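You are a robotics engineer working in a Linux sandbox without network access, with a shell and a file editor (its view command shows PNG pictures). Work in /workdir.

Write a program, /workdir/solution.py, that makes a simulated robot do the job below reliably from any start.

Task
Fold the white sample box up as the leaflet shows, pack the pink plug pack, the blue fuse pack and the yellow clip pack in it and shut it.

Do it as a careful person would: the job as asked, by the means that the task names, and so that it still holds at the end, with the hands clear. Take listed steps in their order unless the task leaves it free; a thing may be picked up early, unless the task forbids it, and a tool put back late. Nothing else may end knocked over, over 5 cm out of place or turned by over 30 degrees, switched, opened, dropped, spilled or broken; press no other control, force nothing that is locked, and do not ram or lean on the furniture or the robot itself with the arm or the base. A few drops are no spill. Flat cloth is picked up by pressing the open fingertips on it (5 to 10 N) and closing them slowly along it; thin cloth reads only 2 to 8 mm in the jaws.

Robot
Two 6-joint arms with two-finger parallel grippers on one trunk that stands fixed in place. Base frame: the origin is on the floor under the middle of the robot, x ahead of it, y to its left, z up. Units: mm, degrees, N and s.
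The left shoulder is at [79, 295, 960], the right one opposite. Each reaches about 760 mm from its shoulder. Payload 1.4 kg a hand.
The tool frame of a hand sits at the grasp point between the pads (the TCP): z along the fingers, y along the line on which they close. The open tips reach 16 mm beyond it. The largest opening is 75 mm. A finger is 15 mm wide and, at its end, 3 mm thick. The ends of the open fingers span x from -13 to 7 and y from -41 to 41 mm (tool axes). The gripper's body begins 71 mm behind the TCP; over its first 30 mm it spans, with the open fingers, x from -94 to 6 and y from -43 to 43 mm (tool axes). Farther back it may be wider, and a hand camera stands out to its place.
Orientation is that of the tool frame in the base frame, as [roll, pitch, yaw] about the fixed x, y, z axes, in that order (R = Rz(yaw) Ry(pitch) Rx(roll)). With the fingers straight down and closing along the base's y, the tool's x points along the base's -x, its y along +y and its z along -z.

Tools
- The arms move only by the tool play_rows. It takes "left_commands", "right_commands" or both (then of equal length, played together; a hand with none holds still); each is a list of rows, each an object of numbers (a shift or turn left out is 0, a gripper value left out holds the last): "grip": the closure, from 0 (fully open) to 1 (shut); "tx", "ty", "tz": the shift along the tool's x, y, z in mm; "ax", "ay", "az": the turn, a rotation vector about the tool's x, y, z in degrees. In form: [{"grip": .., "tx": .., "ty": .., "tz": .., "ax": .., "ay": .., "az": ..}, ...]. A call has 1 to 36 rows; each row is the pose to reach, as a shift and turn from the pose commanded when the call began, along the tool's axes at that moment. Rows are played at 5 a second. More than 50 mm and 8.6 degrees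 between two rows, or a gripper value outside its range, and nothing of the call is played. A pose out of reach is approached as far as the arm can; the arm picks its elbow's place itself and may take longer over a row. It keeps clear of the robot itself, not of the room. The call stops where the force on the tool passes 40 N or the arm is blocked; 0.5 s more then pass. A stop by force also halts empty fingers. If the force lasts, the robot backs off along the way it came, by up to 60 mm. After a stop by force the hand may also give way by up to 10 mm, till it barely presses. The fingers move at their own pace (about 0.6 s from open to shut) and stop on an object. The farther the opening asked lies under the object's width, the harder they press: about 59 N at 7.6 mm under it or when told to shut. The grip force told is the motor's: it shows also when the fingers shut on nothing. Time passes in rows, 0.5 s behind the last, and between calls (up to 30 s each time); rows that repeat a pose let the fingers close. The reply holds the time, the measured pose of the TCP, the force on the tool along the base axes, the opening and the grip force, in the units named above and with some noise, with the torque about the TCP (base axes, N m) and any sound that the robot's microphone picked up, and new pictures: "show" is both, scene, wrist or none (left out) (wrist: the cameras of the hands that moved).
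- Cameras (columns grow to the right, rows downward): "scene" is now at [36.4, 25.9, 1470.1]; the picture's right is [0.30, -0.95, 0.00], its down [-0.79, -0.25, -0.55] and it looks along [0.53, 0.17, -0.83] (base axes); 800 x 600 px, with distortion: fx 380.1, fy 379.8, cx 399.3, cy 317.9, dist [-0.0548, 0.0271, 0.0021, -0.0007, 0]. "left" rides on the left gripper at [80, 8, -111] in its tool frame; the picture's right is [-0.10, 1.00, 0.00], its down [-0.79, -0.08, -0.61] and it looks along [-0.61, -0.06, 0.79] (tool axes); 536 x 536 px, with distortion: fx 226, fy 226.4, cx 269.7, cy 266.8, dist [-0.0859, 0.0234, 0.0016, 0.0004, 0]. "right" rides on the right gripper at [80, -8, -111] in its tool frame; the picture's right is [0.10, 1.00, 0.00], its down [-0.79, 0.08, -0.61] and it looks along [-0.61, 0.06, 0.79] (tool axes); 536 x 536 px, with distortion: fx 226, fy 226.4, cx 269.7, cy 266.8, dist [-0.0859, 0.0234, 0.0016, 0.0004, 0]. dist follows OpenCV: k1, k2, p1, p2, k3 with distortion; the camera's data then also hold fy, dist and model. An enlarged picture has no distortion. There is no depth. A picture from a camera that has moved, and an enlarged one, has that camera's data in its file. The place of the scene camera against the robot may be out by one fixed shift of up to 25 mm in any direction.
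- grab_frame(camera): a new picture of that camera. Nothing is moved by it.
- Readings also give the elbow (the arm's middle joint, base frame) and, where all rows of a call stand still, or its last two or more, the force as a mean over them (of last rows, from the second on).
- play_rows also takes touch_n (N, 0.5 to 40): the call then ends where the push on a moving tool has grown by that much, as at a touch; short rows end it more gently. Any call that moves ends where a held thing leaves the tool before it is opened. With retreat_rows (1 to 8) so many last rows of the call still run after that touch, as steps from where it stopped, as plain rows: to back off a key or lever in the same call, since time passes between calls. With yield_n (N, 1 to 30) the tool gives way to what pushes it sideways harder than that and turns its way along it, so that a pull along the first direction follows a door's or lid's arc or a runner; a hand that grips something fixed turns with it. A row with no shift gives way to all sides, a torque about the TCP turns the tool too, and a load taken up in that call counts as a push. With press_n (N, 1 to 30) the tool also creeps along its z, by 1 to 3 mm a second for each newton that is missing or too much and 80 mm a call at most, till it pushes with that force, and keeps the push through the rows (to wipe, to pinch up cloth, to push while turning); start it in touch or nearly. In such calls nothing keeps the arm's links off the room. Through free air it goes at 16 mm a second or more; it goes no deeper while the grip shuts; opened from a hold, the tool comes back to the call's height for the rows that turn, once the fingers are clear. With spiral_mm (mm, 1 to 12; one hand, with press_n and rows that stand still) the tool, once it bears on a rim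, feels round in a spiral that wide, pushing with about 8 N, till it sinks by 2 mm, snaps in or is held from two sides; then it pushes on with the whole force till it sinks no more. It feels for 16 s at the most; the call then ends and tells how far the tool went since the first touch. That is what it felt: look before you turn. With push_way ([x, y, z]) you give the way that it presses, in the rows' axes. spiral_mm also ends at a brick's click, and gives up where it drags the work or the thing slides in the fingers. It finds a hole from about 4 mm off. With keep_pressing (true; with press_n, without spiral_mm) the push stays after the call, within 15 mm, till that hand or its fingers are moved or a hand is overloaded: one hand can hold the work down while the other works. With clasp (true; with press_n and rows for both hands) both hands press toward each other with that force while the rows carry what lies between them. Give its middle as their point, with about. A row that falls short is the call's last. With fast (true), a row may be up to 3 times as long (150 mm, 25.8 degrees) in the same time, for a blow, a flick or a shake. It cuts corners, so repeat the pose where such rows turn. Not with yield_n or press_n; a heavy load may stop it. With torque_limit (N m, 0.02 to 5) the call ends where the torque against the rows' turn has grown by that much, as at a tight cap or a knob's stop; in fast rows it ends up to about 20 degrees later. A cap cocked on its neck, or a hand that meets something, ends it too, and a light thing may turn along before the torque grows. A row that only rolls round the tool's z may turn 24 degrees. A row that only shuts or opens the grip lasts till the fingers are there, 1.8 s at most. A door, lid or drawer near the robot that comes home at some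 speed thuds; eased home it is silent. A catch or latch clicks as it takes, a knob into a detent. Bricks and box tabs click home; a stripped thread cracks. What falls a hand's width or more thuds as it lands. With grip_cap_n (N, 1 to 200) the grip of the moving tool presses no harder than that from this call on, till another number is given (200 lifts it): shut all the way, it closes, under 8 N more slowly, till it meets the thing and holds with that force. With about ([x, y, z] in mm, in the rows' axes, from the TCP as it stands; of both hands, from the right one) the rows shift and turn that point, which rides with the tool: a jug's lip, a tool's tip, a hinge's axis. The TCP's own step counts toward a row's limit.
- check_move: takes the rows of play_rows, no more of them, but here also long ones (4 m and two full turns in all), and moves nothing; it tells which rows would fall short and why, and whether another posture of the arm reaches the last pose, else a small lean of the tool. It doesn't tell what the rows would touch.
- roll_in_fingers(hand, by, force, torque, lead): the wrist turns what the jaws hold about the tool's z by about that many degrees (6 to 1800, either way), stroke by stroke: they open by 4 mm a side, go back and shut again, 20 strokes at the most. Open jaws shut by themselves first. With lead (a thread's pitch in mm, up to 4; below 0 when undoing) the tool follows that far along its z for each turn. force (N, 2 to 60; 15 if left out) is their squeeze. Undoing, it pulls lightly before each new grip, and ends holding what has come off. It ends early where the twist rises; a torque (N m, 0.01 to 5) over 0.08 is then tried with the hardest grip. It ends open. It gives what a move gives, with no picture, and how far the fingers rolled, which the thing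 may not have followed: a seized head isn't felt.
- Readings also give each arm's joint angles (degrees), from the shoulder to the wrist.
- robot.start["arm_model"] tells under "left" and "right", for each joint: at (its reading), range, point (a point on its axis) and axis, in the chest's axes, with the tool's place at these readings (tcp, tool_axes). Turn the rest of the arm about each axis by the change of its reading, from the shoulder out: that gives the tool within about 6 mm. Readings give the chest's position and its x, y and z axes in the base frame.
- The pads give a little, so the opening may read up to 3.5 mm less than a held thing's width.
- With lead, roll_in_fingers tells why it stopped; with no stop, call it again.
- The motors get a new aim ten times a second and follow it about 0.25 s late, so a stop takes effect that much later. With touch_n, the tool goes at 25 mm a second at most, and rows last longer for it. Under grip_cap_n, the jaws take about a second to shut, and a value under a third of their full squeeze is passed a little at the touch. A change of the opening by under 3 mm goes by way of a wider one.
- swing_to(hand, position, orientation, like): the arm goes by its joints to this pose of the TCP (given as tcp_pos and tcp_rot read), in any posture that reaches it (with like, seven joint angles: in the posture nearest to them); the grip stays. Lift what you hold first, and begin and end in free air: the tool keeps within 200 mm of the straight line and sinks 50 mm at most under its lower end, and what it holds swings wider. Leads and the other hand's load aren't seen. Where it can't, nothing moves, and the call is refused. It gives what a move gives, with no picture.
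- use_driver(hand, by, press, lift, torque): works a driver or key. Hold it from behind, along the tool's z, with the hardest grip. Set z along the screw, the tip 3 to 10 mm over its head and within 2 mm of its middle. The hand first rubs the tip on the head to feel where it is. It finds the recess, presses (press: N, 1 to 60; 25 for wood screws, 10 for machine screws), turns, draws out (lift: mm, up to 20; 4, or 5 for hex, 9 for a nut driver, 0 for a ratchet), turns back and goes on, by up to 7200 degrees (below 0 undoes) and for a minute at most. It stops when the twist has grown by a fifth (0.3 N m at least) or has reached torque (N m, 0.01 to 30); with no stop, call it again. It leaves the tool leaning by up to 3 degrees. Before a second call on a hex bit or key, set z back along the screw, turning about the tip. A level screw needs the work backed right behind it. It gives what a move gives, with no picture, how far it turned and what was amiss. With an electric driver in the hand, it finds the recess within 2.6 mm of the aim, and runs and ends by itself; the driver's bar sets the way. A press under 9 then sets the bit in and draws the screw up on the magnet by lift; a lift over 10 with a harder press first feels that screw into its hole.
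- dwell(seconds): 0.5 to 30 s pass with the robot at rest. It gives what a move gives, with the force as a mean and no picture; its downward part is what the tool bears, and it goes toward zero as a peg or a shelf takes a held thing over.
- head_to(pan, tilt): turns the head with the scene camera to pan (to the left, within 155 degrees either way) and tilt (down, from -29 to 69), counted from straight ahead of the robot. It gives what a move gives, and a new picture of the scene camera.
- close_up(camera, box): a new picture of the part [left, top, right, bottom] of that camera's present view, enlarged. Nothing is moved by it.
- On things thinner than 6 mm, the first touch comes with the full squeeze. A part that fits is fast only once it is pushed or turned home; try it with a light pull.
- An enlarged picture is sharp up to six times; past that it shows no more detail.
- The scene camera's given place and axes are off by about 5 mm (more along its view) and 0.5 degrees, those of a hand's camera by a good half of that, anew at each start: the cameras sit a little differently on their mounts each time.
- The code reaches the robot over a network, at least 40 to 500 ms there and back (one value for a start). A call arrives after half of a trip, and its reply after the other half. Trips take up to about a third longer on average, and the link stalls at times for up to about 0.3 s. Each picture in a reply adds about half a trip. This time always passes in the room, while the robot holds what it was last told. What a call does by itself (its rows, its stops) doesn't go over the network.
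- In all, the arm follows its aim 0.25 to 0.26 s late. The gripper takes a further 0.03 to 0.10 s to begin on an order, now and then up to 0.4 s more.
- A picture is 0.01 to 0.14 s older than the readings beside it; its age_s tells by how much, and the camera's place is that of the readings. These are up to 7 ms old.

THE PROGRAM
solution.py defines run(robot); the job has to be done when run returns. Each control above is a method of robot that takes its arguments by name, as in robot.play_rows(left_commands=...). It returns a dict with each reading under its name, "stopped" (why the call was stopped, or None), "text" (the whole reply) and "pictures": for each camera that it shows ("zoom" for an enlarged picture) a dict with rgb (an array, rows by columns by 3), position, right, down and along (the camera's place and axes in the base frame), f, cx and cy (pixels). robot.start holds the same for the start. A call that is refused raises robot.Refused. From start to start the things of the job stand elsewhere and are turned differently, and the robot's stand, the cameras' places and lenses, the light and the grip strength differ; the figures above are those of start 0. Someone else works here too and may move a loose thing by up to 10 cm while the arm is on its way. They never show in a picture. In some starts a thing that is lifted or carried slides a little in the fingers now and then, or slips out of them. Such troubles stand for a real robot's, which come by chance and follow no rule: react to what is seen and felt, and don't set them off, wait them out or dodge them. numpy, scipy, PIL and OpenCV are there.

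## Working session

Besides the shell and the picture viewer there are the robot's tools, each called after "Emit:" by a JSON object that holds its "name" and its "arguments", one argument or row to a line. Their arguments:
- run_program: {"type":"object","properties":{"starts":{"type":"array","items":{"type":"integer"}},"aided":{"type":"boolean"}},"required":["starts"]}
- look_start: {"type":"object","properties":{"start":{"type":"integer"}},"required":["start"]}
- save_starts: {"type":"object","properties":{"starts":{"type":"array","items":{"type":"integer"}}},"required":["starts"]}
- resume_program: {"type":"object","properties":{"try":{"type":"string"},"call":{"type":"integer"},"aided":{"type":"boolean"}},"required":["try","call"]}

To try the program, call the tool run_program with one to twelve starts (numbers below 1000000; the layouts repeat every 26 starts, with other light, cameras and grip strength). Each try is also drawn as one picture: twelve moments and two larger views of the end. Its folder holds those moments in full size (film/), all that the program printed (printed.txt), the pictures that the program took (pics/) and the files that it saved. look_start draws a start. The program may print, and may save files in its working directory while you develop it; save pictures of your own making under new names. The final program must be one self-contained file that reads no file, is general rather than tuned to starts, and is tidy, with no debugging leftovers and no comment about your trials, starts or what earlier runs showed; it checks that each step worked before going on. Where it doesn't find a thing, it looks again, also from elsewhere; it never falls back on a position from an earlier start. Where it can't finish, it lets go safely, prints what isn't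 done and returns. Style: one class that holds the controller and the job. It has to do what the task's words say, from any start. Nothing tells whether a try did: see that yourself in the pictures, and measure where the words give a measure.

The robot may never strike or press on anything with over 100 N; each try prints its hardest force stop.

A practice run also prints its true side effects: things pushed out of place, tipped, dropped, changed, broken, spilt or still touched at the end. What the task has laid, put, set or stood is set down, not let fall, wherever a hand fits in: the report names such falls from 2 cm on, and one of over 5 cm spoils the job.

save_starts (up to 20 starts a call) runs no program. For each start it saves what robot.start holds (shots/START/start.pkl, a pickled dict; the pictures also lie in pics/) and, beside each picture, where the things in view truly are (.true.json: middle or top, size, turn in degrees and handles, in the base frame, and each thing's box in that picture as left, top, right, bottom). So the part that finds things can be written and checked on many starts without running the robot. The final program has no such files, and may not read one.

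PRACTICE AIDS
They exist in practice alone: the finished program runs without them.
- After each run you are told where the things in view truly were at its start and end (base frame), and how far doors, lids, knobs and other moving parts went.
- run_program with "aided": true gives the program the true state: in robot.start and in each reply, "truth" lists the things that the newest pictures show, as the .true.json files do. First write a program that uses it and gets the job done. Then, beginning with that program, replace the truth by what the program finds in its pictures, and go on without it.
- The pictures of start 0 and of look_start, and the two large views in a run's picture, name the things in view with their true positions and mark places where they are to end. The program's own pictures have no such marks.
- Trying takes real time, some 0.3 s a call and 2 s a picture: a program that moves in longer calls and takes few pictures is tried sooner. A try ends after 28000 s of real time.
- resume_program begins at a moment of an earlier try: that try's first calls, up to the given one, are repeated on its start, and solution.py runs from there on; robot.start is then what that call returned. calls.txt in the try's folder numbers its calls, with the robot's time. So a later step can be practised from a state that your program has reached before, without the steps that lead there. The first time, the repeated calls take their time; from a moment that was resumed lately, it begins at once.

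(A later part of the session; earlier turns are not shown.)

Emit:
{"name": "run_program", "arguments": {
  "starts": [0,1,2,3,4,5,6,7,8,9,10,12],
  "aided": true
}}

```text
start 0: the program crashed; ended at 213 s after 82 calls; force stops 0; side effects: none; picture: runs/073_start0/film.png
truly, at the start (base frame, mm): white sample box middle [509.0, 208.0, 751.0], turned -24.0 degrees; pink plug pack middle [416.0, -76.0, 759.0], turned 49.0 degrees; white sample box inside top [510.0, 209.0, 753.0], turned -24.0 degrees; blue fuse pack middle [567.0, -78.0, 759.0], turned 167.0 degrees; yellow clip pack middle [564.0, -9.0, 759.0], turned -68.0 degrees; white sample box left front ear middle [389.0, 168.0, 751.0], turned to -0.0 degrees (shut 90.0, open 0.0); white sample box left side middle [424.0, 246.0, 751.0], turned to -0.0 degrees (shut 90.0, open 0.0); orange pilot light middle [440.0, -390.0, 789.0], turned -90.0 degrees; white sample box front wall middle [475.0, 132.0, 751.0], turned to -0.0 degrees (shut 90.0, open 0.0); white sample box wall top middle [465.0, 109.0, 751.0], turned to -0.0 degrees (shut 90.0, open 0.0); white sample box left back ear middle [458.0, 321.0, 751.0], turned to 0.0 degrees (shut 90.0, open 0.0); white sample box inner wall middle [455.0, 86.0, 751.0], turned to 0.0 degrees (shut 90.0, open 0.0); white sample box back wall middle [543.0, 283.0, 751.0], turned to -0.0 degrees (shut 90.0, open 0.0); white sample box left lid wing middle [501.0, 391.0, 751.0], turned to 0.0 degrees (shut 90.0, open 0.0); pin fit test work board middle [510.0, -390.0, 765.0], turned -90.0 degrees; white sample box right front ear middle [559.0, 92.0, 751.0], turned to -0.0 degrees (shut 90.0, open 0.0)
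truly, at the end (base frame, mm): white sample box middle [508.0, 208.0, 751.0], turned -24.0 degrees; pink plug pack middle [416.0, -76.0, 759.0], turned 49.0 degrees; white sample box inside top [508.0, 209.0, 753.0], turned -24.0 degrees; blue fuse pack middle [567.0, -78.0, 759.0], turned 167.0 degrees; yellow clip pack middle [564.0, -9.0, 759.0], turned -68.0 degrees; white sample box left back ear middle [473.0, 314.0, 773.0], turned to -0.1 degrees (shut 90.0, open 0.0); orange pilot light middle [440.0, -390.0, 789.0], turned -90.0 degrees; white sample box left side middle [439.0, 239.0, 773.0], turned to 79.5 degrees (shut 90.0, open 0.0); white sample box left lid wing middle [499.0, 391.0, 752.0], turned to 0.0 degrees (shut 90.0, open 0.0); white sample box left front ear middle [404.0, 161.0, 773.0], turned to -0.1 degrees (shut 90.0, open 0.0); white sample box back wall middle [542.0, 284.0, 752.0], turned to 0.0 degrees (shut 90.0, open 0.0); white sample box lid middle [574.0, 355.0, 752.0], turned to -0.1 degrees (shut 90.0, open 0.0); red trial plug middle [455.0, -230.0, 794.0], turned -90.0 degrees; pin fit test work board middle [510.0, -390.0, 765.0], turned -90.0 degrees; white sample box lid flap middle [604.0, 422.0, 752.0], turned to -0.0 degrees (shut 90.0, open 0.0); white sample box front wall middle [474.0, 132.0, 752.0], turned to 0.1 degrees (shut 90.0, open 0.0)
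truly, parts that move: white sample box left front ear turns from 90 (shut) to 0 (open) degrees: -0 at the start, -0.1 to -0 on the way, -0.1 at the end; white sample box left side turns from 90 (shut) to 0 (open) degrees: -0 at the start, -0 to 133.8 on the way, 79.5 at the end; white sample box front wall turns from 90 (shut) to 0 (open) degrees: -0 at the start, -0 to 0.3 on the way, 0.1 at the end; white sample box wall top turns from 90 (shut) to 0 (open) degrees: -0 at the start, -0 to -0 on the way, -0 at the end; white sample box left back ear turns from 90 (shut) to 0 (open) degrees: 0 at the start, -0.1 to 0.1 on the way, -0.1 at the end; white sample box inner wall turns from 90 (shut) to 0 (open) degrees: 0 at the start, 0 to 0 on the way, -0 at the end; white sample box back wall turns from 90 (shut) to 0 (open) degrees: -0 at the start, -0 to 0.1 on the way, 0 at the end; white sample box left lid wing turns from 90 (shut) to 0 (open) degrees: 0 at the start, 0 to 0 on the way, 0 at the end
, in repeat
    self.attempt(act, panels)
    ~~~~~~~~~~~~^^^^^^^^^^^^^
  File "solution.py", line 1863, in attempt
    super().attempt(told,panels)
    ~~~~~~~~~~~~~~~^^^^^^^^^^^^^
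  File "solution.py", line 998, in attempt
    act()
    ~~~^^
  File "solution.py", line 1861, in told
    try: act()
         ~~~^^
  File "solution.py", line 1287, in act
    self.make_room(panel, *later)
    ~~~~~~~~~~~~~~^^^^^^^^^^^^^^^
  File "solution.py", line 1169, in make_room
    self.repeat(lambda: self.slide_box(self.best_shift(steps)), ["near side"],
    ~~~~~~~~~~~^^^^^^^^^^^^^^^^^^^^^^^^^^^^^^^^^^^^^^^^^^^^^^^^^^^^^^^^^^^^^^^
                lambda: self.step_room(steps[0], pose()[None])[0] > 0, 3, None)
                ^^^^^^^^^^^^^^^^^^^^^^^^^^^^^^^^^^^^^^^^^^^^^^^^^^^^^^^^^^^^^^^
  File "solution.py", line 1010, in repeat
    self.attempt(act, panels)
    ~~~~~~~~~~~~^^^^^^^^^^^^^
  File "solution.py", line 1863, in attempt
    super().attempt(told,panels)
    ~~~~~~~~~~~~~~~^^^^^^^^^^^^^
  File "solution.py", line 998, in attempt
    act()
    ~~~^^
  File "solution.py", line 1861, in told
    try: act()
         ~~~^^
  File "solution.py", line 1169, in <lambda>
    self.repeat(lambda: self.slide_box(self.best_shift(steps)), ["near side"],
                                       ~~~~~~~~~~~~~~~^^^^^^^
  File "solution.py", line 1139, in best_shift
    first, *later = (self.step_room(step, shifts) for step in steps)
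    ^^^^^^^^^^^^^
  File "solution.py", line 1139, in <genexpr>
    first, *later = (self.step_room(step, shifts) for step in steps)
                     ~~~~~~~~~~~~~~^^^^^^^^^^^^^^
  File "solution.py", line 1107, in step_room
    return np.max([self.ear_room(step, shifts[:, None] @ course) for course in best], 0) - 2
           ~~~~~~^^^^^^^^^^^^^^^^^^^^^^^^^^^^^^^^^^^^^^^^^^^^^^^^^^^^^^^^^^^^^^^^^^^^^^^
    return _wrapreduction(a, np.maximum, 'max', axis, None, out,
                          keepdims=keepdims, initial=initial, where=where)
    return ufunc.reduce(obj, axis, dtype, out, **passkwargs)
           ~~~~~~~~~~~~^^^^^^^^^^^^^^^^^^^^^^^^^^^^^^^^^^^^^
ValueError: zero-size array to reduction operation maximum which has no identity

start 1: the program crashed; ended at 275 s after 92 calls; force stops 0; side effects: none; picture: runs/073_start1/film.png
truly, at the start (base frame, mm): white sample box middle [523.0, 91.0, 751.0], turned 6.0 degrees; pink plug pack middle [409.0, -108.0, 759.0], turned -138.0 degrees; white sample box inside top [523.0, 93.0, 753.0], turned 6.0 degrees; blue fuse pack middle [497.0, -134.0, 759.0], turned -69.0 degrees; yellow clip pack middle [582.0, -147.0, 759.0], turned -74.0 degrees; blue trial plug middle [455.0, -265.0, 794.0], turned -90.0 degrees; white sample box left back ear middle [422.0, 164.0, 751.0], turned to 0.0 degrees (shut 90.0, open 0.0); red trial plug middle [455.0, -330.0, 794.0], turned -90.0 degrees; white sample box left side middle [430.0, 82.0, 751.0], turned to 0.0 degrees (shut 90.0, open 0.0); white sample box left lid wing middle [423.0, 246.0, 752.0], turned to 0.0 degrees (shut 90.0, open 0.0); white sample box left front ear middle [439.0, -3.0, 751.0], turned to -0.0 degrees (shut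 90.0, open 0.0); white twin adaptor middle [557.0, -300.0, 786.0], turned -90.0 degrees; white sample box back wall middle [514.0, 174.0, 751.0], turned to 0.0 degrees (shut 90.0, open 0.0); white sample box lid middle [506.0, 252.0, 752.0], turned to 0.0 degrees (shut 90.0, open 0.0); white sample box inner wall middle [537.0, -41.0, 751.0], turned to -0.0 degrees (shut 90.0, open 0.0); white sample box front wall middle [532.0, 9.0, 751.0], turned to 0.0 degrees (shut 90.0, open 0.0)
truly, at the end (base frame, mm): white sample box middle [524.0, 92.0, 751.0], turned 6.0 degrees; pink plug pack middle [409.0, -108.0, 759.0], turned -138.0 degrees; white sample box inside top [524.0, 93.0, 753.0], turned 6.0 degrees; blue fuse pack middle [497.0, -134.0, 759.0], turned -69.0 degrees; yellow clip pack middle [582.0, -147.0, 759.0], turned -74.0 degrees; orange pilot light middle [440.0, -490.0, 789.0], turned -90.0 degrees; white sample box left lid wing middle [425.0, 246.0, 752.0], turned to 0.0 degrees (shut 90.0, open 0.0); white sample box lid flap middle [500.0, 325.0, 752.0], turned to -0.0 degrees (shut 90.0, open 0.0); red trial plug middle [455.0, -330.0, 794.0], turned -90.0 degrees; blue trial plug middle [455.0, -265.0, 794.0], turned -90.0 degrees; white sample box lid middle [508.0, 252.0, 752.0], turned to -0.1 degrees (shut 90.0, open 0.0); white sample box left back ear middle [441.0, 166.0, 772.0], turned to -0.2 degrees (shut 90.0, open 0.0); pin fit test work board middle [510.0, -490.0, 765.0], turned -90.0 degrees; white sample box back wall middle [516.0, 175.0, 752.0], turned to 0.1 degrees (shut 90.0, open 0.0); white sample box right lid wing middle [590.0, 263.0, 752.0], turned to -0.0 degrees (shut 90.0, open 0.0); pin fit tester middle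 [558.0, -490.0, 780.0], turned -90.0 degrees
truly, parts that move: white sample box left back ear turns from 90 (shut) to 0 (open) degrees: 0 at the start, -0.2 to 0.1 on the way, -0.2 at the end; white sample box left side turns from 90 (shut) to 0 (open) degrees: 0 at the start, 0 to 133.6 on the way, 79.2 at the end; white sample box left lid wing turns from 90 (shut) to 0 (open) degrees: 0 at the start, 0 to 0 on the way, 0 at the end; white sample box left front ear turns from 90 (shut) to 0 (open) degrees: -0 at the start, -0.1 to -0 on the way, -0.1 at the end; white sample box back wall turns from 90 (shut) to 0 (open) degrees: 0 at the start, 0 to 0.3 on the way, 0.1 at the end; white sample box lid turns from 90 (shut) to 0 (open) degrees: 0 at the start, -0.1 to 0 on the way, -0.1 at the end; white sample box inner wall turns from 90 (shut) to 0 (open) degrees: -0 at the start, -0 to -0 on the way, -0 at the end; white sample box front wall turns from 90 (shut) to 0 (open) degrees: 0 at the start, 0 to 0 on the way, 0 at the end
, in repeat
    self.attempt(act, panels)
    ~~~~~~~~~~~~^^^^^^^^^^^^^
  File "solution.py", line 1863, in attempt
    super().attempt(told,panels)
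    ~~~~~~~~~~~~~~~^^^^^^^^^^^^^
  File "solution.py", line 998, in attempt
    act()
    ~~~^^
  File "solution.py", line 1861, in told
    try: act()
         ~~~^^
  File "solution.py", line 1287, in act
    self.make_room(panel, *later)
    ~~~~~~~~~~~~~~^^^^^^^^^^^^^^^
  File "solution.py", line 1169, in make_room
    self.repeat(lambda: self.slide_box(self.best_shift(steps)), ["near side"],
    ~~~~~~~~~~~^^^^^^^^^^^^^^^^^^^^^^^^^^^^^^^^^^^^^^^^^^^^^^^^^^^^^^^^^^^^^^^
                lambda: self.step_room(steps[0], pose()[None])[0] > 0, 3, None)
                ^^^^^^^^^^^^^^^^^^^^^^^^^^^^^^^^^^^^^^^^^^^^^^^^^^^^^^^^^^^^^^^
  File "solution.py", line 1010, in repeat
    self.attempt(act, panels)
    ~~~~~~~~~~~~^^^^^^^^^^^^^
  File "solution.py", line 1863, in attempt
    super().attempt(told,panels)
    ~~~~~~~~~~~~~~~^^^^^^^^^^^^^
  File "solution.py", line 998, in attempt
    act()
    ~~~^^
  File "solution.py", line 1861, in told
    try: act()
         ~~~^^
  File "solution.py", line 1169, in <lambda>
    self.repeat(lambda: self.slide_box(self.best_shift(steps)), ["near side"],
                                       ~~~~~~~~~~~~~~~^^^^^^^
  File "solution.py", line 1139, in best_shift
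    first, *later = (self.step_room(step, shifts) for step in steps)
    ^^^^^^^^^^^^^
  File "solution.py", line 1139, in <genexpr>
    first, *later = (self.step_room(step, shifts) for step in steps)
                     ~~~~~~~~~~~~~~^^^^^^^^^^^^^^
  File "solution.py", line 1107, in step_room
    return np.max([self.ear_room(step, shifts[:, None] @ course) for course in best], 0) - 2
           ~~~~~~^^^^^^^^^^^^^^^^^^^^^^^^^^^^^^^^^^^^^^^^^^^^^^^^^^^^^^^^^^^^^^^^^^^^^^^
    return _wrapreduction(a, np.maximum, 'max', axis, None, out,
                          keepdims=keepdims, initial=initial, where=where)
    return ufunc.reduce(obj, axis, dtype, out, **passkwargs)
           ~~~~~~~~~~~~^^^^^^^^^^^^^^^^^^^^^^^^^^^^^^^^^^^^^
ValueError: zero-size array to reduction operation maximum which has no identity

start 2: the program crashed; ended at 652 s after 254 calls; force stops 3, the hardest at 40 N; side effects: none; picture: runs/073_start2/film.png
truly, at the start (base frame, mm): white sample box middle [438.0, 37.0, 751.0], turned 9.0 degrees; pink plug pack middle [345.0, -156.0, 759.0], turned 70.0 degrees; white sample box inside top [438.0, 38.0, 753.0], turned 9.0 degrees; blue fuse pack middle [428.0, -179.0, 759.0], turned -174.0 degrees; yellow clip pack middle [502.0, -196.0, 759.0], turned -112.0 degrees; blue trial plug middle [405.0, -315.0, 794.0], turned -90.0 degrees; red trial plug middle [405.0, -380.0, 794.0], turned -90.0 degrees; white sample box left side middle [346.0, 22.0, 751.0], turned to 0.0 degrees (shut 90.0, open 0.0); white sample box left back ear middle [333.0, 103.0, 751.0], turned to 0.0 degrees (shut 90.0, open 0.0); white sample box left front ear middle [360.0, -63.0, 751.0], turned to -0.0 degrees (shut 90.0, open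 0.0); white twin adaptor middle [507.0, -350.0, 786.0], turned -90.0 degrees; white sample box left lid wing middle [330.0, 185.0, 751.0], turned to 0.0 degrees (shut 90.0, open 0.0); white sample box back wall middle [425.0, 119.0, 751.0], turned to -0.0 degrees (shut 90.0, open 0.0); white sample box front wall middle [452.0, -46.0, 751.0], turned to -0.0 degrees (shut 90.0, open 0.0); white sample box wall top middle [456.0, -70.0, 751.0], turned to -0.0 degrees (shut 90.0, open 0.0); orange pilot light middle [390.0, -540.0, 789.0], turned -90.0 degrees
truly, at the end (base frame, mm): white sample box middle [404.0, 37.0, 752.0], turned 26.0 degrees; pink plug pack middle [353.0, -169.0, 759.0], turned 54.0 degrees; white sample box inside top [403.0, 39.0, 753.0], turned 26.0 degrees; blue fuse pack middle [428.0, -179.0, 759.0], turned -174.0 degrees; yellow clip pack middle [502.0, -196.0, 759.0], turned -112.0 degrees; red trial plug middle [405.0, -380.0, 794.0], turned -90.0 degrees; orange pilot light middle [390.0, -540.0, 789.0], turned -90.0 degrees; blue trial plug middle [405.0, -315.0, 794.0], turned -90.0 degrees; white sample box lid flap middle [301.0, 248.0, 751.0], turned to 0.0 degrees (shut 90.0, open 0.0); white sample box right lid wing middle [406.0, 221.0, 752.0], turned to 0.0 degrees (shut 90.0, open 0.0); white sample box lid middle [333.0, 182.0, 752.0], turned to -0.0 degrees (shut 90.0, open 0.0); pin fit test work board middle [460.0, -540.0, 765.0], turned -90.0 degrees; white twin adaptor middle [507.0, -350.0, 786.0], turned -90.0 degrees; pin fit tester middle [508.0, -540.0, 780.0], turned -90.0 degrees; white sample box left lid wing middle [257.0, 148.0, 752.0], turned to 0.0 degrees (shut 90.0, open 0.0); white sample box right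 back ear middle [427.0, 115.0, 779.0], turned to 86.7 degrees (shut 90.0, open 0.0)
truly, parts that move: white sample box left side turns from 90 (shut) to 0 (open) degrees: 0 at the start, 0 to 135.2 on the way, 64.3 at the end; white sample box left back ear turns from 90 (shut) to 0 (open) degrees: 0 at the start, -1.9 to 156.1 on the way, 92.2 at the end; white sample box left front ear turns from 90 (shut) to 0 (open) degrees: -0 at the start, -1.9 to 0.2 on the way, -1.1 at the end; white sample box left lid wing turns from 90 (shut) to 0 (open) degrees: 0 at the start, 0 to 0 on the way, 0 at the end; white sample box back wall turns from 90 (shut) to 0 (open) degrees: -0 at the start, -0.3 to 0.2 on the way, -0 at the end; white sample box front wall turns from 90 (shut) to 0 (open) degrees: -0 at the start, -0 to 0.3 on the way, 0.2 at the end; white sample box wall top turns from 90 (shut) to 0 (open) degrees: -0 at the start, -0 to -0 on the way, -0 at the end; white sample box lid flap turns from 90 (shut) to 0 (open) degrees: 0 at the start, 0 to 0 on the way, 0 at the end
on.py", line 1894, in run
    Dev(robot).run()
    ~~~~~~~~~~~~~~^^
  File "solution.py", line 1743, in run
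    steps[0][1]()
    ~~~~~~~~~~~^^
  File "solution.py", line 1727, in fold_ears
    self.fold_ear(ear, "far front ear", "front")
    ~~~~~~~~~~~~~^^^^^^^^^^^^^^^^^^^^^^^^^^^^^^^
  File "solution.py", line 1350, in fold_ear
    self.repeat(act, [ear, PANELS[ear][0]], lambda: self.angle[ear] >= 74, 5, "the box's %s would not fold in" % ear)
    ~~~~~~~~~~~^^^^^^^^^^^^^^^^^^^^^^^^^^^^^^^^^^^^^^^^^^^^^^^^^^^^^^^^^^^^^^^^^^^^^^^^^^^^^^^^^^^^^^^^^^^^^^^^^^^^^^
  File "solution.py", line 1010, in repeat
    self.attempt(act, panels)
    ~~~~~~~~~~~~^^^^^^^^^^^^^
  File "solution.py", line 1863, in attempt
    super().attempt(told,panels)
    ~~~~~~~~~~~~~~~^^^^^^^^^^^^^
  File "solution.py", line 998, in attempt
    act()
    ~~~^^
  File "solution.py", line 1861, in told
    try: act()
         ~~~^^
  File "solution.py", line 1347, in act
    self.make_room(ear, *later)
    ~~~~~~~~~~~~~~^^^^^^^^^^^^^
  File "solution.py", line 1169, in make_room
    self.repeat(lambda: self.slide_box(self.best_shift(steps)), ["near side"],
    ~~~~~~~~~~~^^^^^^^^^^^^^^^^^^^^^^^^^^^^^^^^^^^^^^^^^^^^^^^^^^^^^^^^^^^^^^^
                lambda: self.step_room(steps[0], pose()[None])[0] > 0, 3, None)
                ^^^^^^^^^^^^^^^^^^^^^^^^^^^^^^^^^^^^^^^^^^^^^^^^^^^^^^^^^^^^^^^
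  File "solution.py", line 1007, in repeat
    if done():
       ~~~~^^
  File "solution.py", line 1170, in <lambda>
    lambda: self.step_room(steps[0], pose()[None])[0] > 0, 3, None)
            ~~~~~~~~~~~~~~^^^^^^^^^^^^^^^^^^^^^^^^
  File "solution.py", line 1107, in step_room
    return np.max([self.ear_room(step, shifts[:, None] @ course) for course in best], 0) - 2
           ~~~~~~^^^^^^^^^^^^^^^^^^^^^^^^^^^^^^^^^^^^^^^^^^^^^^^^^^^^^^^^^^^^^^^^^^^^^^^
    return _wrapreduction(a, np.maximum, 'max', axis, None, out,
                          keepdims=keepdims, initial=initial, where=where)
    return ufunc.reduce(obj, axis, dtype, out, **passkwargs)
           ~~~~~~~~~~~~^^^^^^^^^^^^^^^^^^^^^^^^^^^^^^^^^^^^^
ValueError: zero-size array to reduction operation maximum which has no identity

start 3: the program ran to its end; ended at 563 s after 186 calls; force stops 0; side effects: sample box right side is still touched; picture: runs/073_start3/film.png
truly, at the start (base frame, mm): white sample box middle [494.0, 110.0, 751.0], turned 20.0 degrees; pink plug pack middle [465.0, -152.0, 759.0], turned -113.0 degrees; white sample box inside top [493.0, 112.0, 753.0], turned 20.0 degrees; blue fuse pack middle [382.0, -93.0, 759.0], turned -161.0 degrees; yellow clip pack middle [562.0, -111.0, 759.0], turned -81.0 degrees; white sample box left back ear middle [378.0, 156.0, 751.0], turned to 0.0 degrees (shut 90.0, open 0.0); white sample box left side middle [406.0, 79.0, 751.0], turned to 0.0 degrees (shut 90.0, open 0.0); white sample box left lid wing middle [360.0, 236.0, 751.0], turned to 0.0 degrees (shut 90.0, open 0.0); white sample box left front ear middle [436.0, -2.0, 751.0], turned to -0.0 degrees (shut 90.0, open 0.0); white sample box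 back wall middle [465.0, 189.0, 751.0], turned to -0.0 degrees (shut 90.0, open 0.0); blue trial plug middle [455.0, -265.0, 794.0], turned -90.0 degrees; white sample box lid middle [439.0, 262.0, 751.0], turned to -0.0 degrees (shut 90.0, open 0.0); white sample box front wall middle [522.0, 32.0, 751.0], turned to -0.0 degrees (shut 90.0, open 0.0); white sample box wall top middle [531.0, 9.0, 751.0], turned to -0.0 degrees (shut 90.0, open 0.0); red trial plug middle [455.0, -330.0, 794.0], turned -90.0 degrees; white sample box inner wall middle [539.0, -14.0, 751.0], turned to 0.0 degrees (shut 90.0, open 0.0)
truly, at the end (base frame, mm): white sample box middle [253.0, 37.0, 86.0], turned 149.0 degrees; pink plug pack middle [465.0, -152.0, 759.0], turned -113.0 degrees; white sample box inside top [253.0, 38.0, 85.0], turned 149.0 degrees; blue fuse pack middle [382.0, -93.0, 759.0], turned -161.0 degrees; yellow clip pack middle [562.0, -111.0, 759.0], turned -81.0 degrees; orange pilot light middle [440.0, -490.0, 789.0], turned -90.0 degrees; red trial plug middle [455.0, -330.0, 794.0], turned -90.0 degrees; blue trial plug middle [455.0, -265.0, 794.0], turned -90.0 degrees; pin fit test work board middle [510.0, -490.0, 765.0], turned -90.0 degrees; pin fit tester middle [558.0, -490.0, 780.0], turned -90.0 degrees; white twin adaptor middle [557.0, -300.0, 786.0], turned -90.0 degrees
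truly, parts that move: white sample box left back ear turns from 90 (shut) to 0 (open) degrees: 0 at the start, 0 to 152.8 on the way, 90.5 at the end; white sample box left side turns from 90 (shut) to 0 (open) degrees: 0 at the start, 0 to 129.9 on the way, 69.4 at the end; white sample box left lid wing turns from 90 (shut) to 0 (open) degrees: 0 at the start, 0 to 0 on the way, -0 at the end; white sample box left front ear turns from 90 (shut) to 0 (open) degrees: -0 at the start, -0.1 to -0 on the way, -0.1 at the end; white sample box back wall turns from 90 (shut) to 0 (open) degrees: -0 at the start, -0.1 to 1.2 on the way, 0 at the end; white sample box lid turns from 90 (shut) to 0 (open) degrees: -0 at the start, -0.1 to 0.1 on the way, 0.1 at the end; white sample box front wall turns from 90 (shut) to 0 (open) degrees: -0 at the start, -0 to 0.4 on the way, 0.2 at the end; white sample box wall top turns from 90 (shut) to 0 (open) degrees: -0 at the start, -0 to 0.3 on the way, 0.3 at the end
Stopped: the box was lost from sight. Not done: folding the ears in, locking the front wall, folding the lid's wings and flap, packing, shutting the box.

start 4: the program crashed; ended at 684 s after 241 calls; force stops 1, the hardest at 40 N; side effects: none; picture: runs/073_start4/film.png
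truly, at the start (base frame, mm): white sample box middle [448.0, 196.0, 751.0], turned 16.0 degrees; pink plug pack middle [422.0, -119.0, 759.0], turned -90.0 degrees; white sample box inside top [447.0, 197.0, 753.0], turned 16.0 degrees; blue fuse pack middle [515.0, -10.0, 759.0], turned -71.0 degrees; yellow clip pack middle [415.0, -15.0, 759.0], turned -84.0 degrees; white sample box left side middle [358.0, 170.0, 751.0], turned to -0.0 degrees (shut 90.0, open 0.0); blue trial plug middle [405.0, -215.0, 794.0], turned -90.0 degrees; white sample box left back ear middle [336.0, 250.0, 751.0], turned to 0.0 degrees (shut 90.0, open 0.0); white sample box left front ear middle [381.0, 88.0, 751.0], turned to -0.0 degrees (shut 90.0, open 0.0); white sample box back wall middle [425.0, 276.0, 751.0], turned to -0.0 degrees (shut 90.0, open 0.0); red trial plug middle [405.0, -280.0, 794.0], turned -90.0 degrees; white sample box front wall middle [470.0, 115.0, 751.0], turned to -0.0 degrees (shut 90.0, open 0.0); white sample box left lid wing middle [323.0, 331.0, 751.0], turned to 0.0 degrees (shut 90.0, open 0.0); white sample box wall top middle [477.0, 91.0, 751.0], turned to -0.0 degrees (shut 90.0, open 0.0); white sample box lid middle [404.0, 351.0, 751.0], turned to -0.0 degrees (shut 90.0, open 0.0); white sample box inner wall middle [484.0, 68.0, 751.0], turned to 0.0 degrees (shut 90.0, open 0.0)
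truly, at the end (base frame, mm): white sample box middle [389.0, 206.0, 752.0], turned 33.0 degrees; pink plug pack middle [422.0, -119.0, 759.0], turned -90.0 degrees; white sample box inside top [388.0, 208.0, 753.0], turned 33.0 degrees; blue fuse pack middle [515.0, -10.0, 759.0], turned -71.0 degrees; yellow clip pack middle [407.0, -45.0, 759.0], turned -80.0 degrees; white sample box right lid wing middle [369.0, 389.0, 752.0], turned to 0.0 degrees (shut 90.0, open 0.0); white sample box lid middle [301.0, 342.0, 752.0], turned to -0.0 degrees (shut 90.0, open 0.0); white sample box lid flap middle [261.0, 403.0, 751.0], turned to 0.0 degrees (shut 90.0, open 0.0); white sample box right back ear middle [404.0, 285.0, 780.0], turned to 89.8 degrees (shut 90.0, open 0.0); orange pilot light middle [390.0, -440.0, 789.0], turned -90.0 degrees; white sample box back wall middle [344.0, 276.0, 752.0], turned to -0.0 degrees (shut 90.0, open 0.0); white sample box left back ear middle [310.0, 221.0, 781.0], turned to 95.4 degrees (shut 90.0, open 0.0); white sample box left lid wing middle [230.0, 299.0, 752.0], turned to 0.0 degrees (shut 90.0, open 0.0); white sample box right side middle [455.0, 249.0, 772.0], turned to 70.6 degrees (shut 90.0, open 0.0); red trial plug middle [405.0, -280.0, 794.0], turned -90.0 degrees; white sample box left side middle [322.0, 162.0, 771.0], turned to 64.8 degrees (shut 90.0, open 0.0)
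truly, parts that move: white sample box left side turns from 90 (shut) to 0 (open) degrees: -0 at the start, -0 to 134.3 on the way, 64.8 at the end; white sample box left back ear turns from 90 (shut) to 0 (open) degrees: 0 at the start, -0.5 to 161 on the way, 95.4 at the end; white sample box left front ear turns from 90 (shut) to 0 (open) degrees: -0 at the start, -0.5 to -0 on the way, -0.4 at the end; white sample box back wall turns from 90 (shut) to 0 (open) degrees: -0 at the start, -0.4 to 0.3 on the way, -0 at the end; white sample box front wall turns from 90 (shut) to 0 (open) degrees: -0 at the start, -0 to 0.3 on the way, 0.1 at the end; white sample box left lid wing turns from 90 (shut) to 0 (open) degrees: 0 at the start, 0 to 0 on the way, 0 at the end; white sample box wall top turns from 90 (shut) to 0 (open) degrees: -0 at the start, -0 to 0.2 on the way, 0.2 at the end; white sample box lid turns from 90 (shut) to 0 (open) degrees: -0 at the start, -0.2 to 0.2 on the way, -0 at the end
on.py", line 1894, in run
    Dev(robot).run()
    ~~~~~~~~~~~~~~^^
  File "solution.py", line 1743, in run
    steps[0][1]()
    ~~~~~~~~~~~^^
  File "solution.py", line 1727, in fold_ears
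    self.fold_ear(ear, "far front ear", "front")
    ~~~~~~~~~~~~~^^^^^^^^^^^^^^^^^^^^^^^^^^^^^^^
  File "solution.py", line 1350, in fold_ear
    self.repeat(act, [ear, PANELS[ear][0]], lambda: self.angle[ear] >= 74, 5, "the box's %s would not fold in" % ear)
    ~~~~~~~~~~~^^^^^^^^^^^^^^^^^^^^^^^^^^^^^^^^^^^^^^^^^^^^^^^^^^^^^^^^^^^^^^^^^^^^^^^^^^^^^^^^^^^^^^^^^^^^^^^^^^^^^^
  File "solution.py", line 1010, in repeat
    self.attempt(act, panels)
    ~~~~~~~~~~~~^^^^^^^^^^^^^
  File "solution.py", line 1863, in attempt
    super().attempt(told,panels)
    ~~~~~~~~~~~~~~~^^^^^^^^^^^^^
  File "solution.py", line 998, in attempt
    act()
    ~~~^^
  File "solution.py", line 1861, in told
    try: act()
         ~~~^^
  File "solution.py", line 1347, in act
    self.make_room(ear, *later)
    ~~~~~~~~~~~~~~^^^^^^^^^^^^^
  File "solution.py", line 1169, in make_room
    self.repeat(lambda: self.slide_box(self.best_shift(steps)), ["near side"],
    ~~~~~~~~~~~^^^^^^^^^^^^^^^^^^^^^^^^^^^^^^^^^^^^^^^^^^^^^^^^^^^^^^^^^^^^^^^
                lambda: self.step_room(steps[0], pose()[None])[0] > 0, 3, None)
                ^^^^^^^^^^^^^^^^^^^^^^^^^^^^^^^^^^^^^^^^^^^^^^^^^^^^^^^^^^^^^^^
  File "solution.py", line 1007, in repeat
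    if done():
       ~~~~^^
  File "solution.py", line 1170, in <lambda>
    lambda: self.step_room(steps[0], pose()[None])[0] > 0, 3, None)
            ~~~~~~~~~~~~~~^^^^^^^^^^^^^^^^^^^^^^^^
  File "solution.py", line 1107, in step_room
    return np.max([self.ear_room(step, shifts[:, None] @ course) for course in best], 0) - 2
           ~~~~~~^^^^^^^^^^^^^^^^^^^^^^^^^^^^^^^^^^^^^^^^^^^^^^^^^^^^^^^^^^^^^^^^^^^^^^^
    return _wrapreduction(a, np.maximum, 'max', axis, None, out,
                          keepdims=keepdims, initial=initial, where=where)
    return ufunc.reduce(obj, axis, dtype, out, **passkwargs)
           ~~~~~~~~~~~~^^^^^^^^^^^^^^^^^^^^^^^^^^^^^^^^^^^^^
ValueError: zero-size array to reduction operation maximum which has no identity

start 5: the program ran to its end; ended at 991 s after 346 calls; force stops 0; side effects: none; picture: runs/073_start5/film.png
truly, at the start (base frame, mm): white sample box middle [423.0, 189.0, 751.0], turned 12.0 degrees; pink plug pack middle [380.0, -50.0, 759.0], turned -110.0 degrees; white sample box inside top [422.0, 190.0, 753.0], turned 12.0 degrees; blue fuse pack middle [460.0, -130.0, 759.0], turned 178.0 degrees; yellow clip pack middle [494.0, -60.0, 759.0], turned -109.0 degrees; white sample box left side middle [331.0, 170.0, 751.0], turned to -0.0 degrees (shut 90.0, open 0.0); white sample box left front ear middle [349.0, 86.0, 751.0], turned to -0.0 degrees (shut 90.0, open 0.0); blue trial plug middle [405.0, -215.0, 794.0], turned -90.0 degrees; white sample box left back ear middle [315.0, 251.0, 751.0], turned to 0.0 degrees (shut 90.0, open 0.0); white sample box front wall middle [439.0, 107.0, 751.0], turned to -0.0 degrees (shut 90.0, open 0.0); red trial plug middle [405.0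, -280.0, 794.0], turned -90.0 degrees; white sample box wall top middle [444.0, 83.0, 751.0], turned to -0.0 degrees (shut 90.0, open 0.0); white sample box inner wall middle [449.0, 59.0, 751.0], turned to 0.0 degrees (shut 90.0, open 0.0); white sample box back wall middle [406.0, 270.0, 751.0], turned to -0.0 degrees (shut 90.0, open 0.0); white sample box left lid wing middle [308.0, 332.0, 751.0], turned to 0.0 degrees (shut 90.0, open 0.0); white twin adaptor middle [507.0, -250.0, 786.0], turned -90.0 degrees
truly, at the end (base frame, mm): white sample box middle [326.0, 121.0, 752.0], turned -3.0 degrees; pink plug pack middle [376.0, -69.0, 759.0], turned -93.0 degrees; white sample box inside top [326.0, 122.0, 753.0], turned -3.0 degrees; blue fuse pack middle [460.0, -130.0, 759.0], turned 178.0 degrees; yellow clip pack middle [494.0, -60.0, 759.0], turned -109.0 degrees; white sample box lid flap middle [340.0, 355.0, 751.0], turned to -0.0 degrees (shut 90.0, open 0.0); orange pilot light middle [390.0, -440.0, 789.0], turned -90.0 degrees; white sample box lid middle [335.0, 282.0, 752.0], turned to 0.0 degrees (shut 90.0, open 0.0); white sample box left lid wing middle [253.0, 289.0, 752.0], turned to 0.0 degrees (shut 90.0, open 0.0); white sample box right lid wing middle [418.0, 279.0, 752.0], turned to 0.0 degrees (shut 90.0, open 0.0); red trial plug middle [405.0, -280.0, 794.0], turned -90.0 degrees; white sample box left back ear middle [271.0, 180.0, 781.0], turned to 93.6 degrees (shut 90.0, open 0.0); white sample box back wall middle [331.0, 204.0, 752.0], turned to -0.1 degrees (shut 90.0, open 0.0); white sample box right back ear middle [387.0, 177.0, 781.0], turned to 86.6 degrees (shut 90.0, open 0.0); pin fit test work board middle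 [460.0, -440.0, 765.0], turned -90.0 degrees; blue trial plug middle [405.0, -215.0, 794.0], turned -90.0 degrees
truly, parts that move: white sample box left side turns from 90 (shut) to 0 (open) degrees: -0 at the start, -0 to 128.4 on the way, 64.2 at the end; white sample box left front ear turns from 90 (shut) to 0 (open) degrees: -0 at the start, -0 to -0 on the way, -0 at the end; white sample box left back ear turns from 90 (shut) to 0 (open) degrees: 0 at the start, 0 to 157.8 on the way, 93.6 at the end; white sample box front wall turns from 90 (shut) to 0 (open) degrees: -0 at the start, -0.1 to 1.5 on the way, 0.9 at the end; white sample box wall top turns from 90 (shut) to 0 (open) degrees: -0 at the start, -0.4 to -0 on the way, 0 at the end; white sample box inner wall turns from 90 (shut) to 0 (open) degrees: 0 at the start, 0 to 0.5 on the way, 0.4 at the end; white sample box back wall turns from 90 (shut) to 0 (open) degrees: -0 at the start, -0.2 to 0.4 on the way, -0.1 at the end; white sample box left lid wing turns from 90 (shut) to 0 (open) degrees: 0 at the start, 0 to 0 on the way, 0 at the end
Broke an attempt off: there is no room for both hands at the box
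Broke an attempt off: there is no room for both hands at the box
Broke an attempt off: there is no room for both hands at the box
Broke an attempt off: there is no room for both hands at the box
Broke an attempt off: there is no room for both hands at the box
Stopped: the box's far front ear would not fold in. Not done: folding the ears in, locking the front wall, folding the lid's wings and flap, packing, shutting the box.

start 6: the program crashed; ended at 239 s after 99 calls; force stops 3, the hardest at 45 N; side effects: none; picture: runs/073_start6/film.png
truly, at the start (base frame, mm): white sample box middle [481.0, 126.0, 751.0], turned -21.0 degrees; pink plug pack middle [459.0, -168.0, 759.0], turned -96.0 degrees; white sample box inside top [482.0, 128.0, 753.0], turned -21.0 degrees; blue fuse pack middle [565.0, -115.0, 759.0], turned -118.0 degrees; yellow clip pack middle [398.0, -67.0, 759.0], turned 91.0 degrees; white sample box left side middle [394.0, 160.0, 751.0], turned to -0.0 degrees (shut 90.0, open 0.0); white sample box left front ear middle [364.0, 80.0, 751.0], turned to -0.0 degrees (shut 90.0, open 0.0); white sample box left back ear middle [424.0, 237.0, 751.0], turned to 0.0 degrees (shut 90.0, open 0.0); white sample box front wall middle [451.0, 48.0, 751.0], turned to -0.0 degrees (shut 90.0, open 0.0); white sample box wall top middle [443.0, 25.0, 751.0], turned to -0.0 degrees (shut 90.0, open 0.0); white sample box inner wall middle [434.0, 2.0, 751.0], turned to 0.0 degrees (shut 90.0, open 0.0); blue trial plug middle [455.0, -265.0, 794.0], turned -90.0 degrees; white sample box back wall middle [511.0, 204.0, 751.0], turned to -0.0 degrees (shut 90.0, open 0.0); white sample box left lid wing middle [463.0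, 309.0, 751.0], turned to 0.0 degrees (shut 90.0, open 0.0); red trial plug middle [455.0, -330.0, 794.0], turned -90.0 degrees; white sample box lid middle [539.0, 277.0, 751.0], turned to -0.0 degrees (shut 90.0, open 0.0)
truly, at the end (base frame, mm): white sample box middle [509.0, 116.0, 751.0], turned -17.0 degrees; pink plug pack middle [459.0, -168.0, 759.0], turned -96.0 degrees; white sample box inside top [510.0, 118.0, 753.0], turned -17.0 degrees; blue fuse pack middle [565.0, -115.0, 759.0], turned -118.0 degrees; yellow clip pack middle [398.0, -67.0, 759.0], turned 91.0 degrees; orange pilot light middle [440.0, -490.0, 789.0], turned -90.0 degrees; white sample box left lid wing middle [479.0, 297.0, 752.0], turned to 0.1 degrees (shut 90.0, open 0.0); red trial plug middle [455.0, -330.0, 794.0], turned -90.0 degrees; white sample box left back ear middle [461.0, 218.0, 772.0], turned to 0.1 degrees (shut 90.0, open 0.0); blue trial plug middle [455.0, -265.0, 794.0], turned -90.0 degrees; white sample box left side middle [436.0, 139.0, 772.0], turned to 75.6 degrees (shut 90.0, open 0.0); white sample box lid flap middle [579.0, 340.0, 752.0], turned to 0.0 degrees (shut 90.0, open 0.0); white sample box lid middle [557.0, 270.0, 752.0], turned to -0.1 degrees (shut 90.0, open 0.0); pin fit test work board middle [510.0, -490.0, 765.0], turned -90.0 degrees; white sample box back wall middle [534.0, 195.0, 752.0], turned to 0.1 degrees (shut 90.0, open 0.0); pin fit tester middle [558.0, -490.0, 780.0], turned -90.0 degrees
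truly, parts that move: white sample box left side turns from 90 (shut) to 0 (open) degrees: -0 at the start, -0 to 127.7 on the way, 75.6 at the end; white sample box left front ear turns from 90 (shut) to 0 (open) degrees: -0 at the start, -0 to -0 on the way, 0 at the end; white sample box left back ear turns from 90 (shut) to 0 (open) degrees: 0 at the start, 0 to 0.1 on the way, 0.1 at the end; white sample box front wall turns from 90 (shut) to 0 (open) degrees: -0 at the start, -0 to 0.3 on the way, 0.1 at the end; white sample box wall top turns from 90 (shut) to 0 (open) degrees: -0 at the start, -0 to -0 on the way, -0 at the end; white sample box inner wall turns from 90 (shut) to 0 (open) degrees: 0 at the start, 0 to 0 on the way, -0 at the end; white sample box back wall turns from 90 (shut) to 0 (open) degrees: -0 at the start, -0.1 to 0.1 on the way, 0.1 at the end; white sample box left lid wing turns from 90 (shut) to 0 (open) degrees: 0 at the start, 0 to 0.1 on the way, 0.1 at the end
, in repeat
    self.attempt(act, panels)
    ~~~~~~~~~~~~^^^^^^^^^^^^^
  File "solution.py", line 1863, in attempt
    super().attempt(told,panels)
    ~~~~~~~~~~~~~~~^^^^^^^^^^^^^
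  File "solution.py", line 998, in attempt
    act()
    ~~~^^
  File "solution.py", line 1861, in told
    try: act()
         ~~~^^
  File "solution.py", line 1287, in act
    self.make_room(panel, *later)
    ~~~~~~~~~~~~~~^^^^^^^^^^^^^^^
  File "solution.py", line 1169, in make_room
    self.repeat(lambda: self.slide_box(self.best_shift(steps)), ["near side"],
    ~~~~~~~~~~~^^^^^^^^^^^^^^^^^^^^^^^^^^^^^^^^^^^^^^^^^^^^^^^^^^^^^^^^^^^^^^^
                lambda: self.step_room(steps[0], pose()[None])[0] > 0, 3, None)
                ^^^^^^^^^^^^^^^^^^^^^^^^^^^^^^^^^^^^^^^^^^^^^^^^^^^^^^^^^^^^^^^
  File "solution.py", line 1010, in repeat
    self.attempt(act, panels)
    ~~~~~~~~~~~~^^^^^^^^^^^^^
  File "solution.py", line 1863, in attempt
    super().attempt(told,panels)
    ~~~~~~~~~~~~~~~^^^^^^^^^^^^^
  File "solution.py", line 998, in attempt
    act()
    ~~~^^
  File "solution.py", line 1861, in told
    try: act()
         ~~~^^
  File "solution.py", line 1169, in <lambda>
    self.repeat(lambda: self.slide_box(self.best_shift(steps)), ["near side"],
                                       ~~~~~~~~~~~~~~~^^^^^^^
  File "solution.py", line 1139, in best_shift
    first, *later = (self.step_room(step, shifts) for step in steps)
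    ^^^^^^^^^^^^^
  File "solution.py", line 1139, in <genexpr>
    first, *later = (self.step_room(step, shifts) for step in steps)
                     ~~~~~~~~~~~~~~^^^^^^^^^^^^^^
  File "solution.py", line 1107, in step_room
    return np.max([self.ear_room(step, shifts[:, None] @ course) for course in best], 0) - 2
           ~~~~~~^^^^^^^^^^^^^^^^^^^^^^^^^^^^^^^^^^^^^^^^^^^^^^^^^^^^^^^^^^^^^^^^^^^^^^^
    return _wrapreduction(a, np.maximum, 'max', axis, None, out,
                          keepdims=keepdims, initial=initial, where=where)
    return ufunc.reduce(obj, axis, dtype, out, **passkwargs)
           ~~~~~~~~~~~~^^^^^^^^^^^^^^^^^^^^^^^^^^^^^^^^^^^^^
ValueError: zero-size array to reduction operation maximum which has no identity

start 7: the program crashed; ended at 592 s after 199 calls; force stops 0; side effects: none; picture: runs/073_start7/film.png
truly, at the start (base frame, mm): white sample box middle [458.0, 43.0, 751.0], turned -5.0 degrees; pink plug pack middle [357.0, -225.0, 759.0], turned -95.0 degrees; white sample box inside top [458.0, 44.0, 753.0], turned -5.0 degrees; blue fuse pack middle [452.0, -289.0, 759.0], turned 8.0 degrees; yellow clip pack middle [484.0, -187.0, 759.0], turned -68.0 degrees; blue trial plug middle [405.0, -365.0, 794.0], turned -90.0 degrees; white sample box left side middle [365.0, 50.0, 751.0], turned to -0.0 degrees (shut 90.0, open 0.0); white sample box left front ear middle [358.0, -35.0, 751.0], turned to -0.0 degrees (shut 90.0, open 0.0); red trial plug middle [405.0, -430.0, 794.0], turned -90.0 degrees; white sample box left back ear middle [372.0, 133.0, 751.0], turned to 0.0 degrees (shut 90.0, open 0.0); white sample box inner wall middle [447.0, -90.0, 751.0], turned to 0.0 degrees (shut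 90.0, open 0.0); white twin adaptor middle [507.0, -400.0, 786.0], turned -90.0 degrees; white sample box front wall middle [451.0, -40.0, 751.0], turned to -0.0 degrees (shut 90.0, open 0.0); white sample box wall top middle [449.0, -65.0, 751.0], turned to -0.0 degrees (shut 90.0, open 0.0); white sample box back wall middle [465.0, 126.0, 751.0], turned to -0.0 degrees (shut 90.0, open 0.0); white sample box left lid wing middle [389.0, 213.0, 751.0], turned to 0.0 degrees (shut 90.0, open 0.0)
truly, at the end (base frame, mm): white sample box middle [410.0, 13.0, 751.0], turned -13.0 degrees; pink plug pack middle [357.0, -225.0, 759.0], turned -95.0 degrees; white sample box inside top [411.0, 14.0, 753.0], turned -13.0 degrees; blue fuse pack middle [452.0, -289.0, 759.0], turned 8.0 degrees; yellow clip pack middle [484.0, -187.0, 759.0], turned -68.0 degrees; red trial plug middle [405.0, -430.0, 794.0], turned -90.0 degrees; blue trial plug middle [405.0, -365.0, 794.0], turned -90.0 degrees; orange pilot light middle [390.0, -590.0, 789.0], turned -90.0 degrees; white sample box lid flap middle [463.0, 241.0, 752.0], turned to 0.0 degrees (shut 90.0, open 0.0); white sample box left lid wing middle [367.0, 191.0, 752.0], turned to 0.1 degrees (shut 90.0, open 0.0); white twin adaptor middle [507.0, -400.0, 786.0], turned -90.0 degrees; white sample box lid middle [447.0, 170.0, 752.0], turned to 0.2 degrees (shut 90.0, open 0.0); pin fit test work board middle [460.0, -590.0, 765.0], turned -90.0 degrees; pin fit tester middle [508.0, -590.0, 780.0], turned -90.0 degrees; white sample box left back ear middle [365.0, 80.0, 781.0], turned to 95.9 degrees (shut 90.0, open 0.0); white sample box right lid wing middle [528.0, 154.0, 752.0], turned to 0.0 degrees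 (shut 90.0, open 0.0)
truly, parts that move: white sample box left side turns from 90 (shut) to 0 (open) degrees: -0 at the start, -0 to 133.7 on the way, 63.9 at the end; white sample box left front ear turns from 90 (shut) to 0 (open) degrees: -0 at the start, -0 to -0 on the way, -0 at the end; white sample box left back ear turns from 90 (shut) to 0 (open) degrees: 0 at the start, -0.1 to 162 on the way, 95.9 at the end; white sample box inner wall turns from 90 (shut) to 0 (open) degrees: 0 at the start, 0 to 0 on the way, -0 at the end; white sample box front wall turns from 90 (shut) to 0 (open) degrees: -0 at the start, -0 to 0.3 on the way, 0.2 at the end; white sample box wall top turns from 90 (shut) to 0 (open) degrees: -0 at the start, -0 to -0 on the way, -0 at the end; white sample box back wall turns from 90 (shut) to 0 (open) degrees: -0 at the start, -0.2 to 1.1 on the way, 0 at the end; white sample box left lid wing turns from 90 (shut) to 0 (open) degrees: 0 at the start, 0 to 0.1 on the way, 0.1 at the end
on.py", line 1894, in run
    Dev(robot).run()
    ~~~~~~~~~~~~~~^^
  File "solution.py", line 1743, in run
    steps[0][1]()
    ~~~~~~~~~~~^^
  File "solution.py", line 1727, in fold_ears
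    self.fold_ear(ear, "far front ear", "front")
    ~~~~~~~~~~~~~^^^^^^^^^^^^^^^^^^^^^^^^^^^^^^^
  File "solution.py", line 1350, in fold_ear
    self.repeat(act, [ear, PANELS[ear][0]], lambda: self.angle[ear] >= 74, 5, "the box's %s would not fold in" % ear)
    ~~~~~~~~~~~^^^^^^^^^^^^^^^^^^^^^^^^^^^^^^^^^^^^^^^^^^^^^^^^^^^^^^^^^^^^^^^^^^^^^^^^^^^^^^^^^^^^^^^^^^^^^^^^^^^^^^
  File "solution.py", line 1010, in repeat
    self.attempt(act, panels)
    ~~~~~~~~~~~~^^^^^^^^^^^^^
  File "solution.py", line 1863, in attempt
    super().attempt(told,panels)
    ~~~~~~~~~~~~~~~^^^^^^^^^^^^^
  File "solution.py", line 998, in attempt
    act()
    ~~~^^
  File "solution.py", line 1861, in told
    try: act()
         ~~~^^
  File "solution.py", line 1347, in act
    self.make_room(ear, *later)
    ~~~~~~~~~~~~~~^^^^^^^^^^^^^
  File "solution.py", line 1169, in make_room
    self.repeat(lambda: self.slide_box(self.best_shift(steps)), ["near side"],
    ~~~~~~~~~~~^^^^^^^^^^^^^^^^^^^^^^^^^^^^^^^^^^^^^^^^^^^^^^^^^^^^^^^^^^^^^^^
                lambda: self.step_room(steps[0], pose()[None])[0] > 0, 3, None)
                ^^^^^^^^^^^^^^^^^^^^^^^^^^^^^^^^^^^^^^^^^^^^^^^^^^^^^^^^^^^^^^^
  File "solution.py", line 1007, in repeat
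    if done():
       ~~~~^^
  File "solution.py", line 1170, in <lambda>
    lambda: self.step_room(steps[0], pose()[None])[0] > 0, 3, None)
            ~~~~~~~~~~~~~~^^^^^^^^^^^^^^^^^^^^^^^^
  File "solution.py", line 1107, in step_room
    return np.max([self.ear_room(step, shifts[:, None] @ course) for course in best], 0) - 2
           ~~~~~~^^^^^^^^^^^^^^^^^^^^^^^^^^^^^^^^^^^^^^^^^^^^^^^^^^^^^^^^^^^^^^^^^^^^^^^
    return _wrapreduction(a, np.maximum, 'max', axis, None, out,
                          keepdims=keepdims, initial=initial, where=where)
    return ufunc.reduce(obj, axis, dtype, out, **passkwargs)
           ~~~~~~~~~~~~^^^^^^^^^^^^^^^^^^^^^^^^^^^^^^^^^^^^^
ValueError: zero-size array to reduction operation maximum which has no identity

start 8: the program crashed; ended at 554 s after 184 calls; force stops 0; side effects: none; picture: runs/073_start8/film.png
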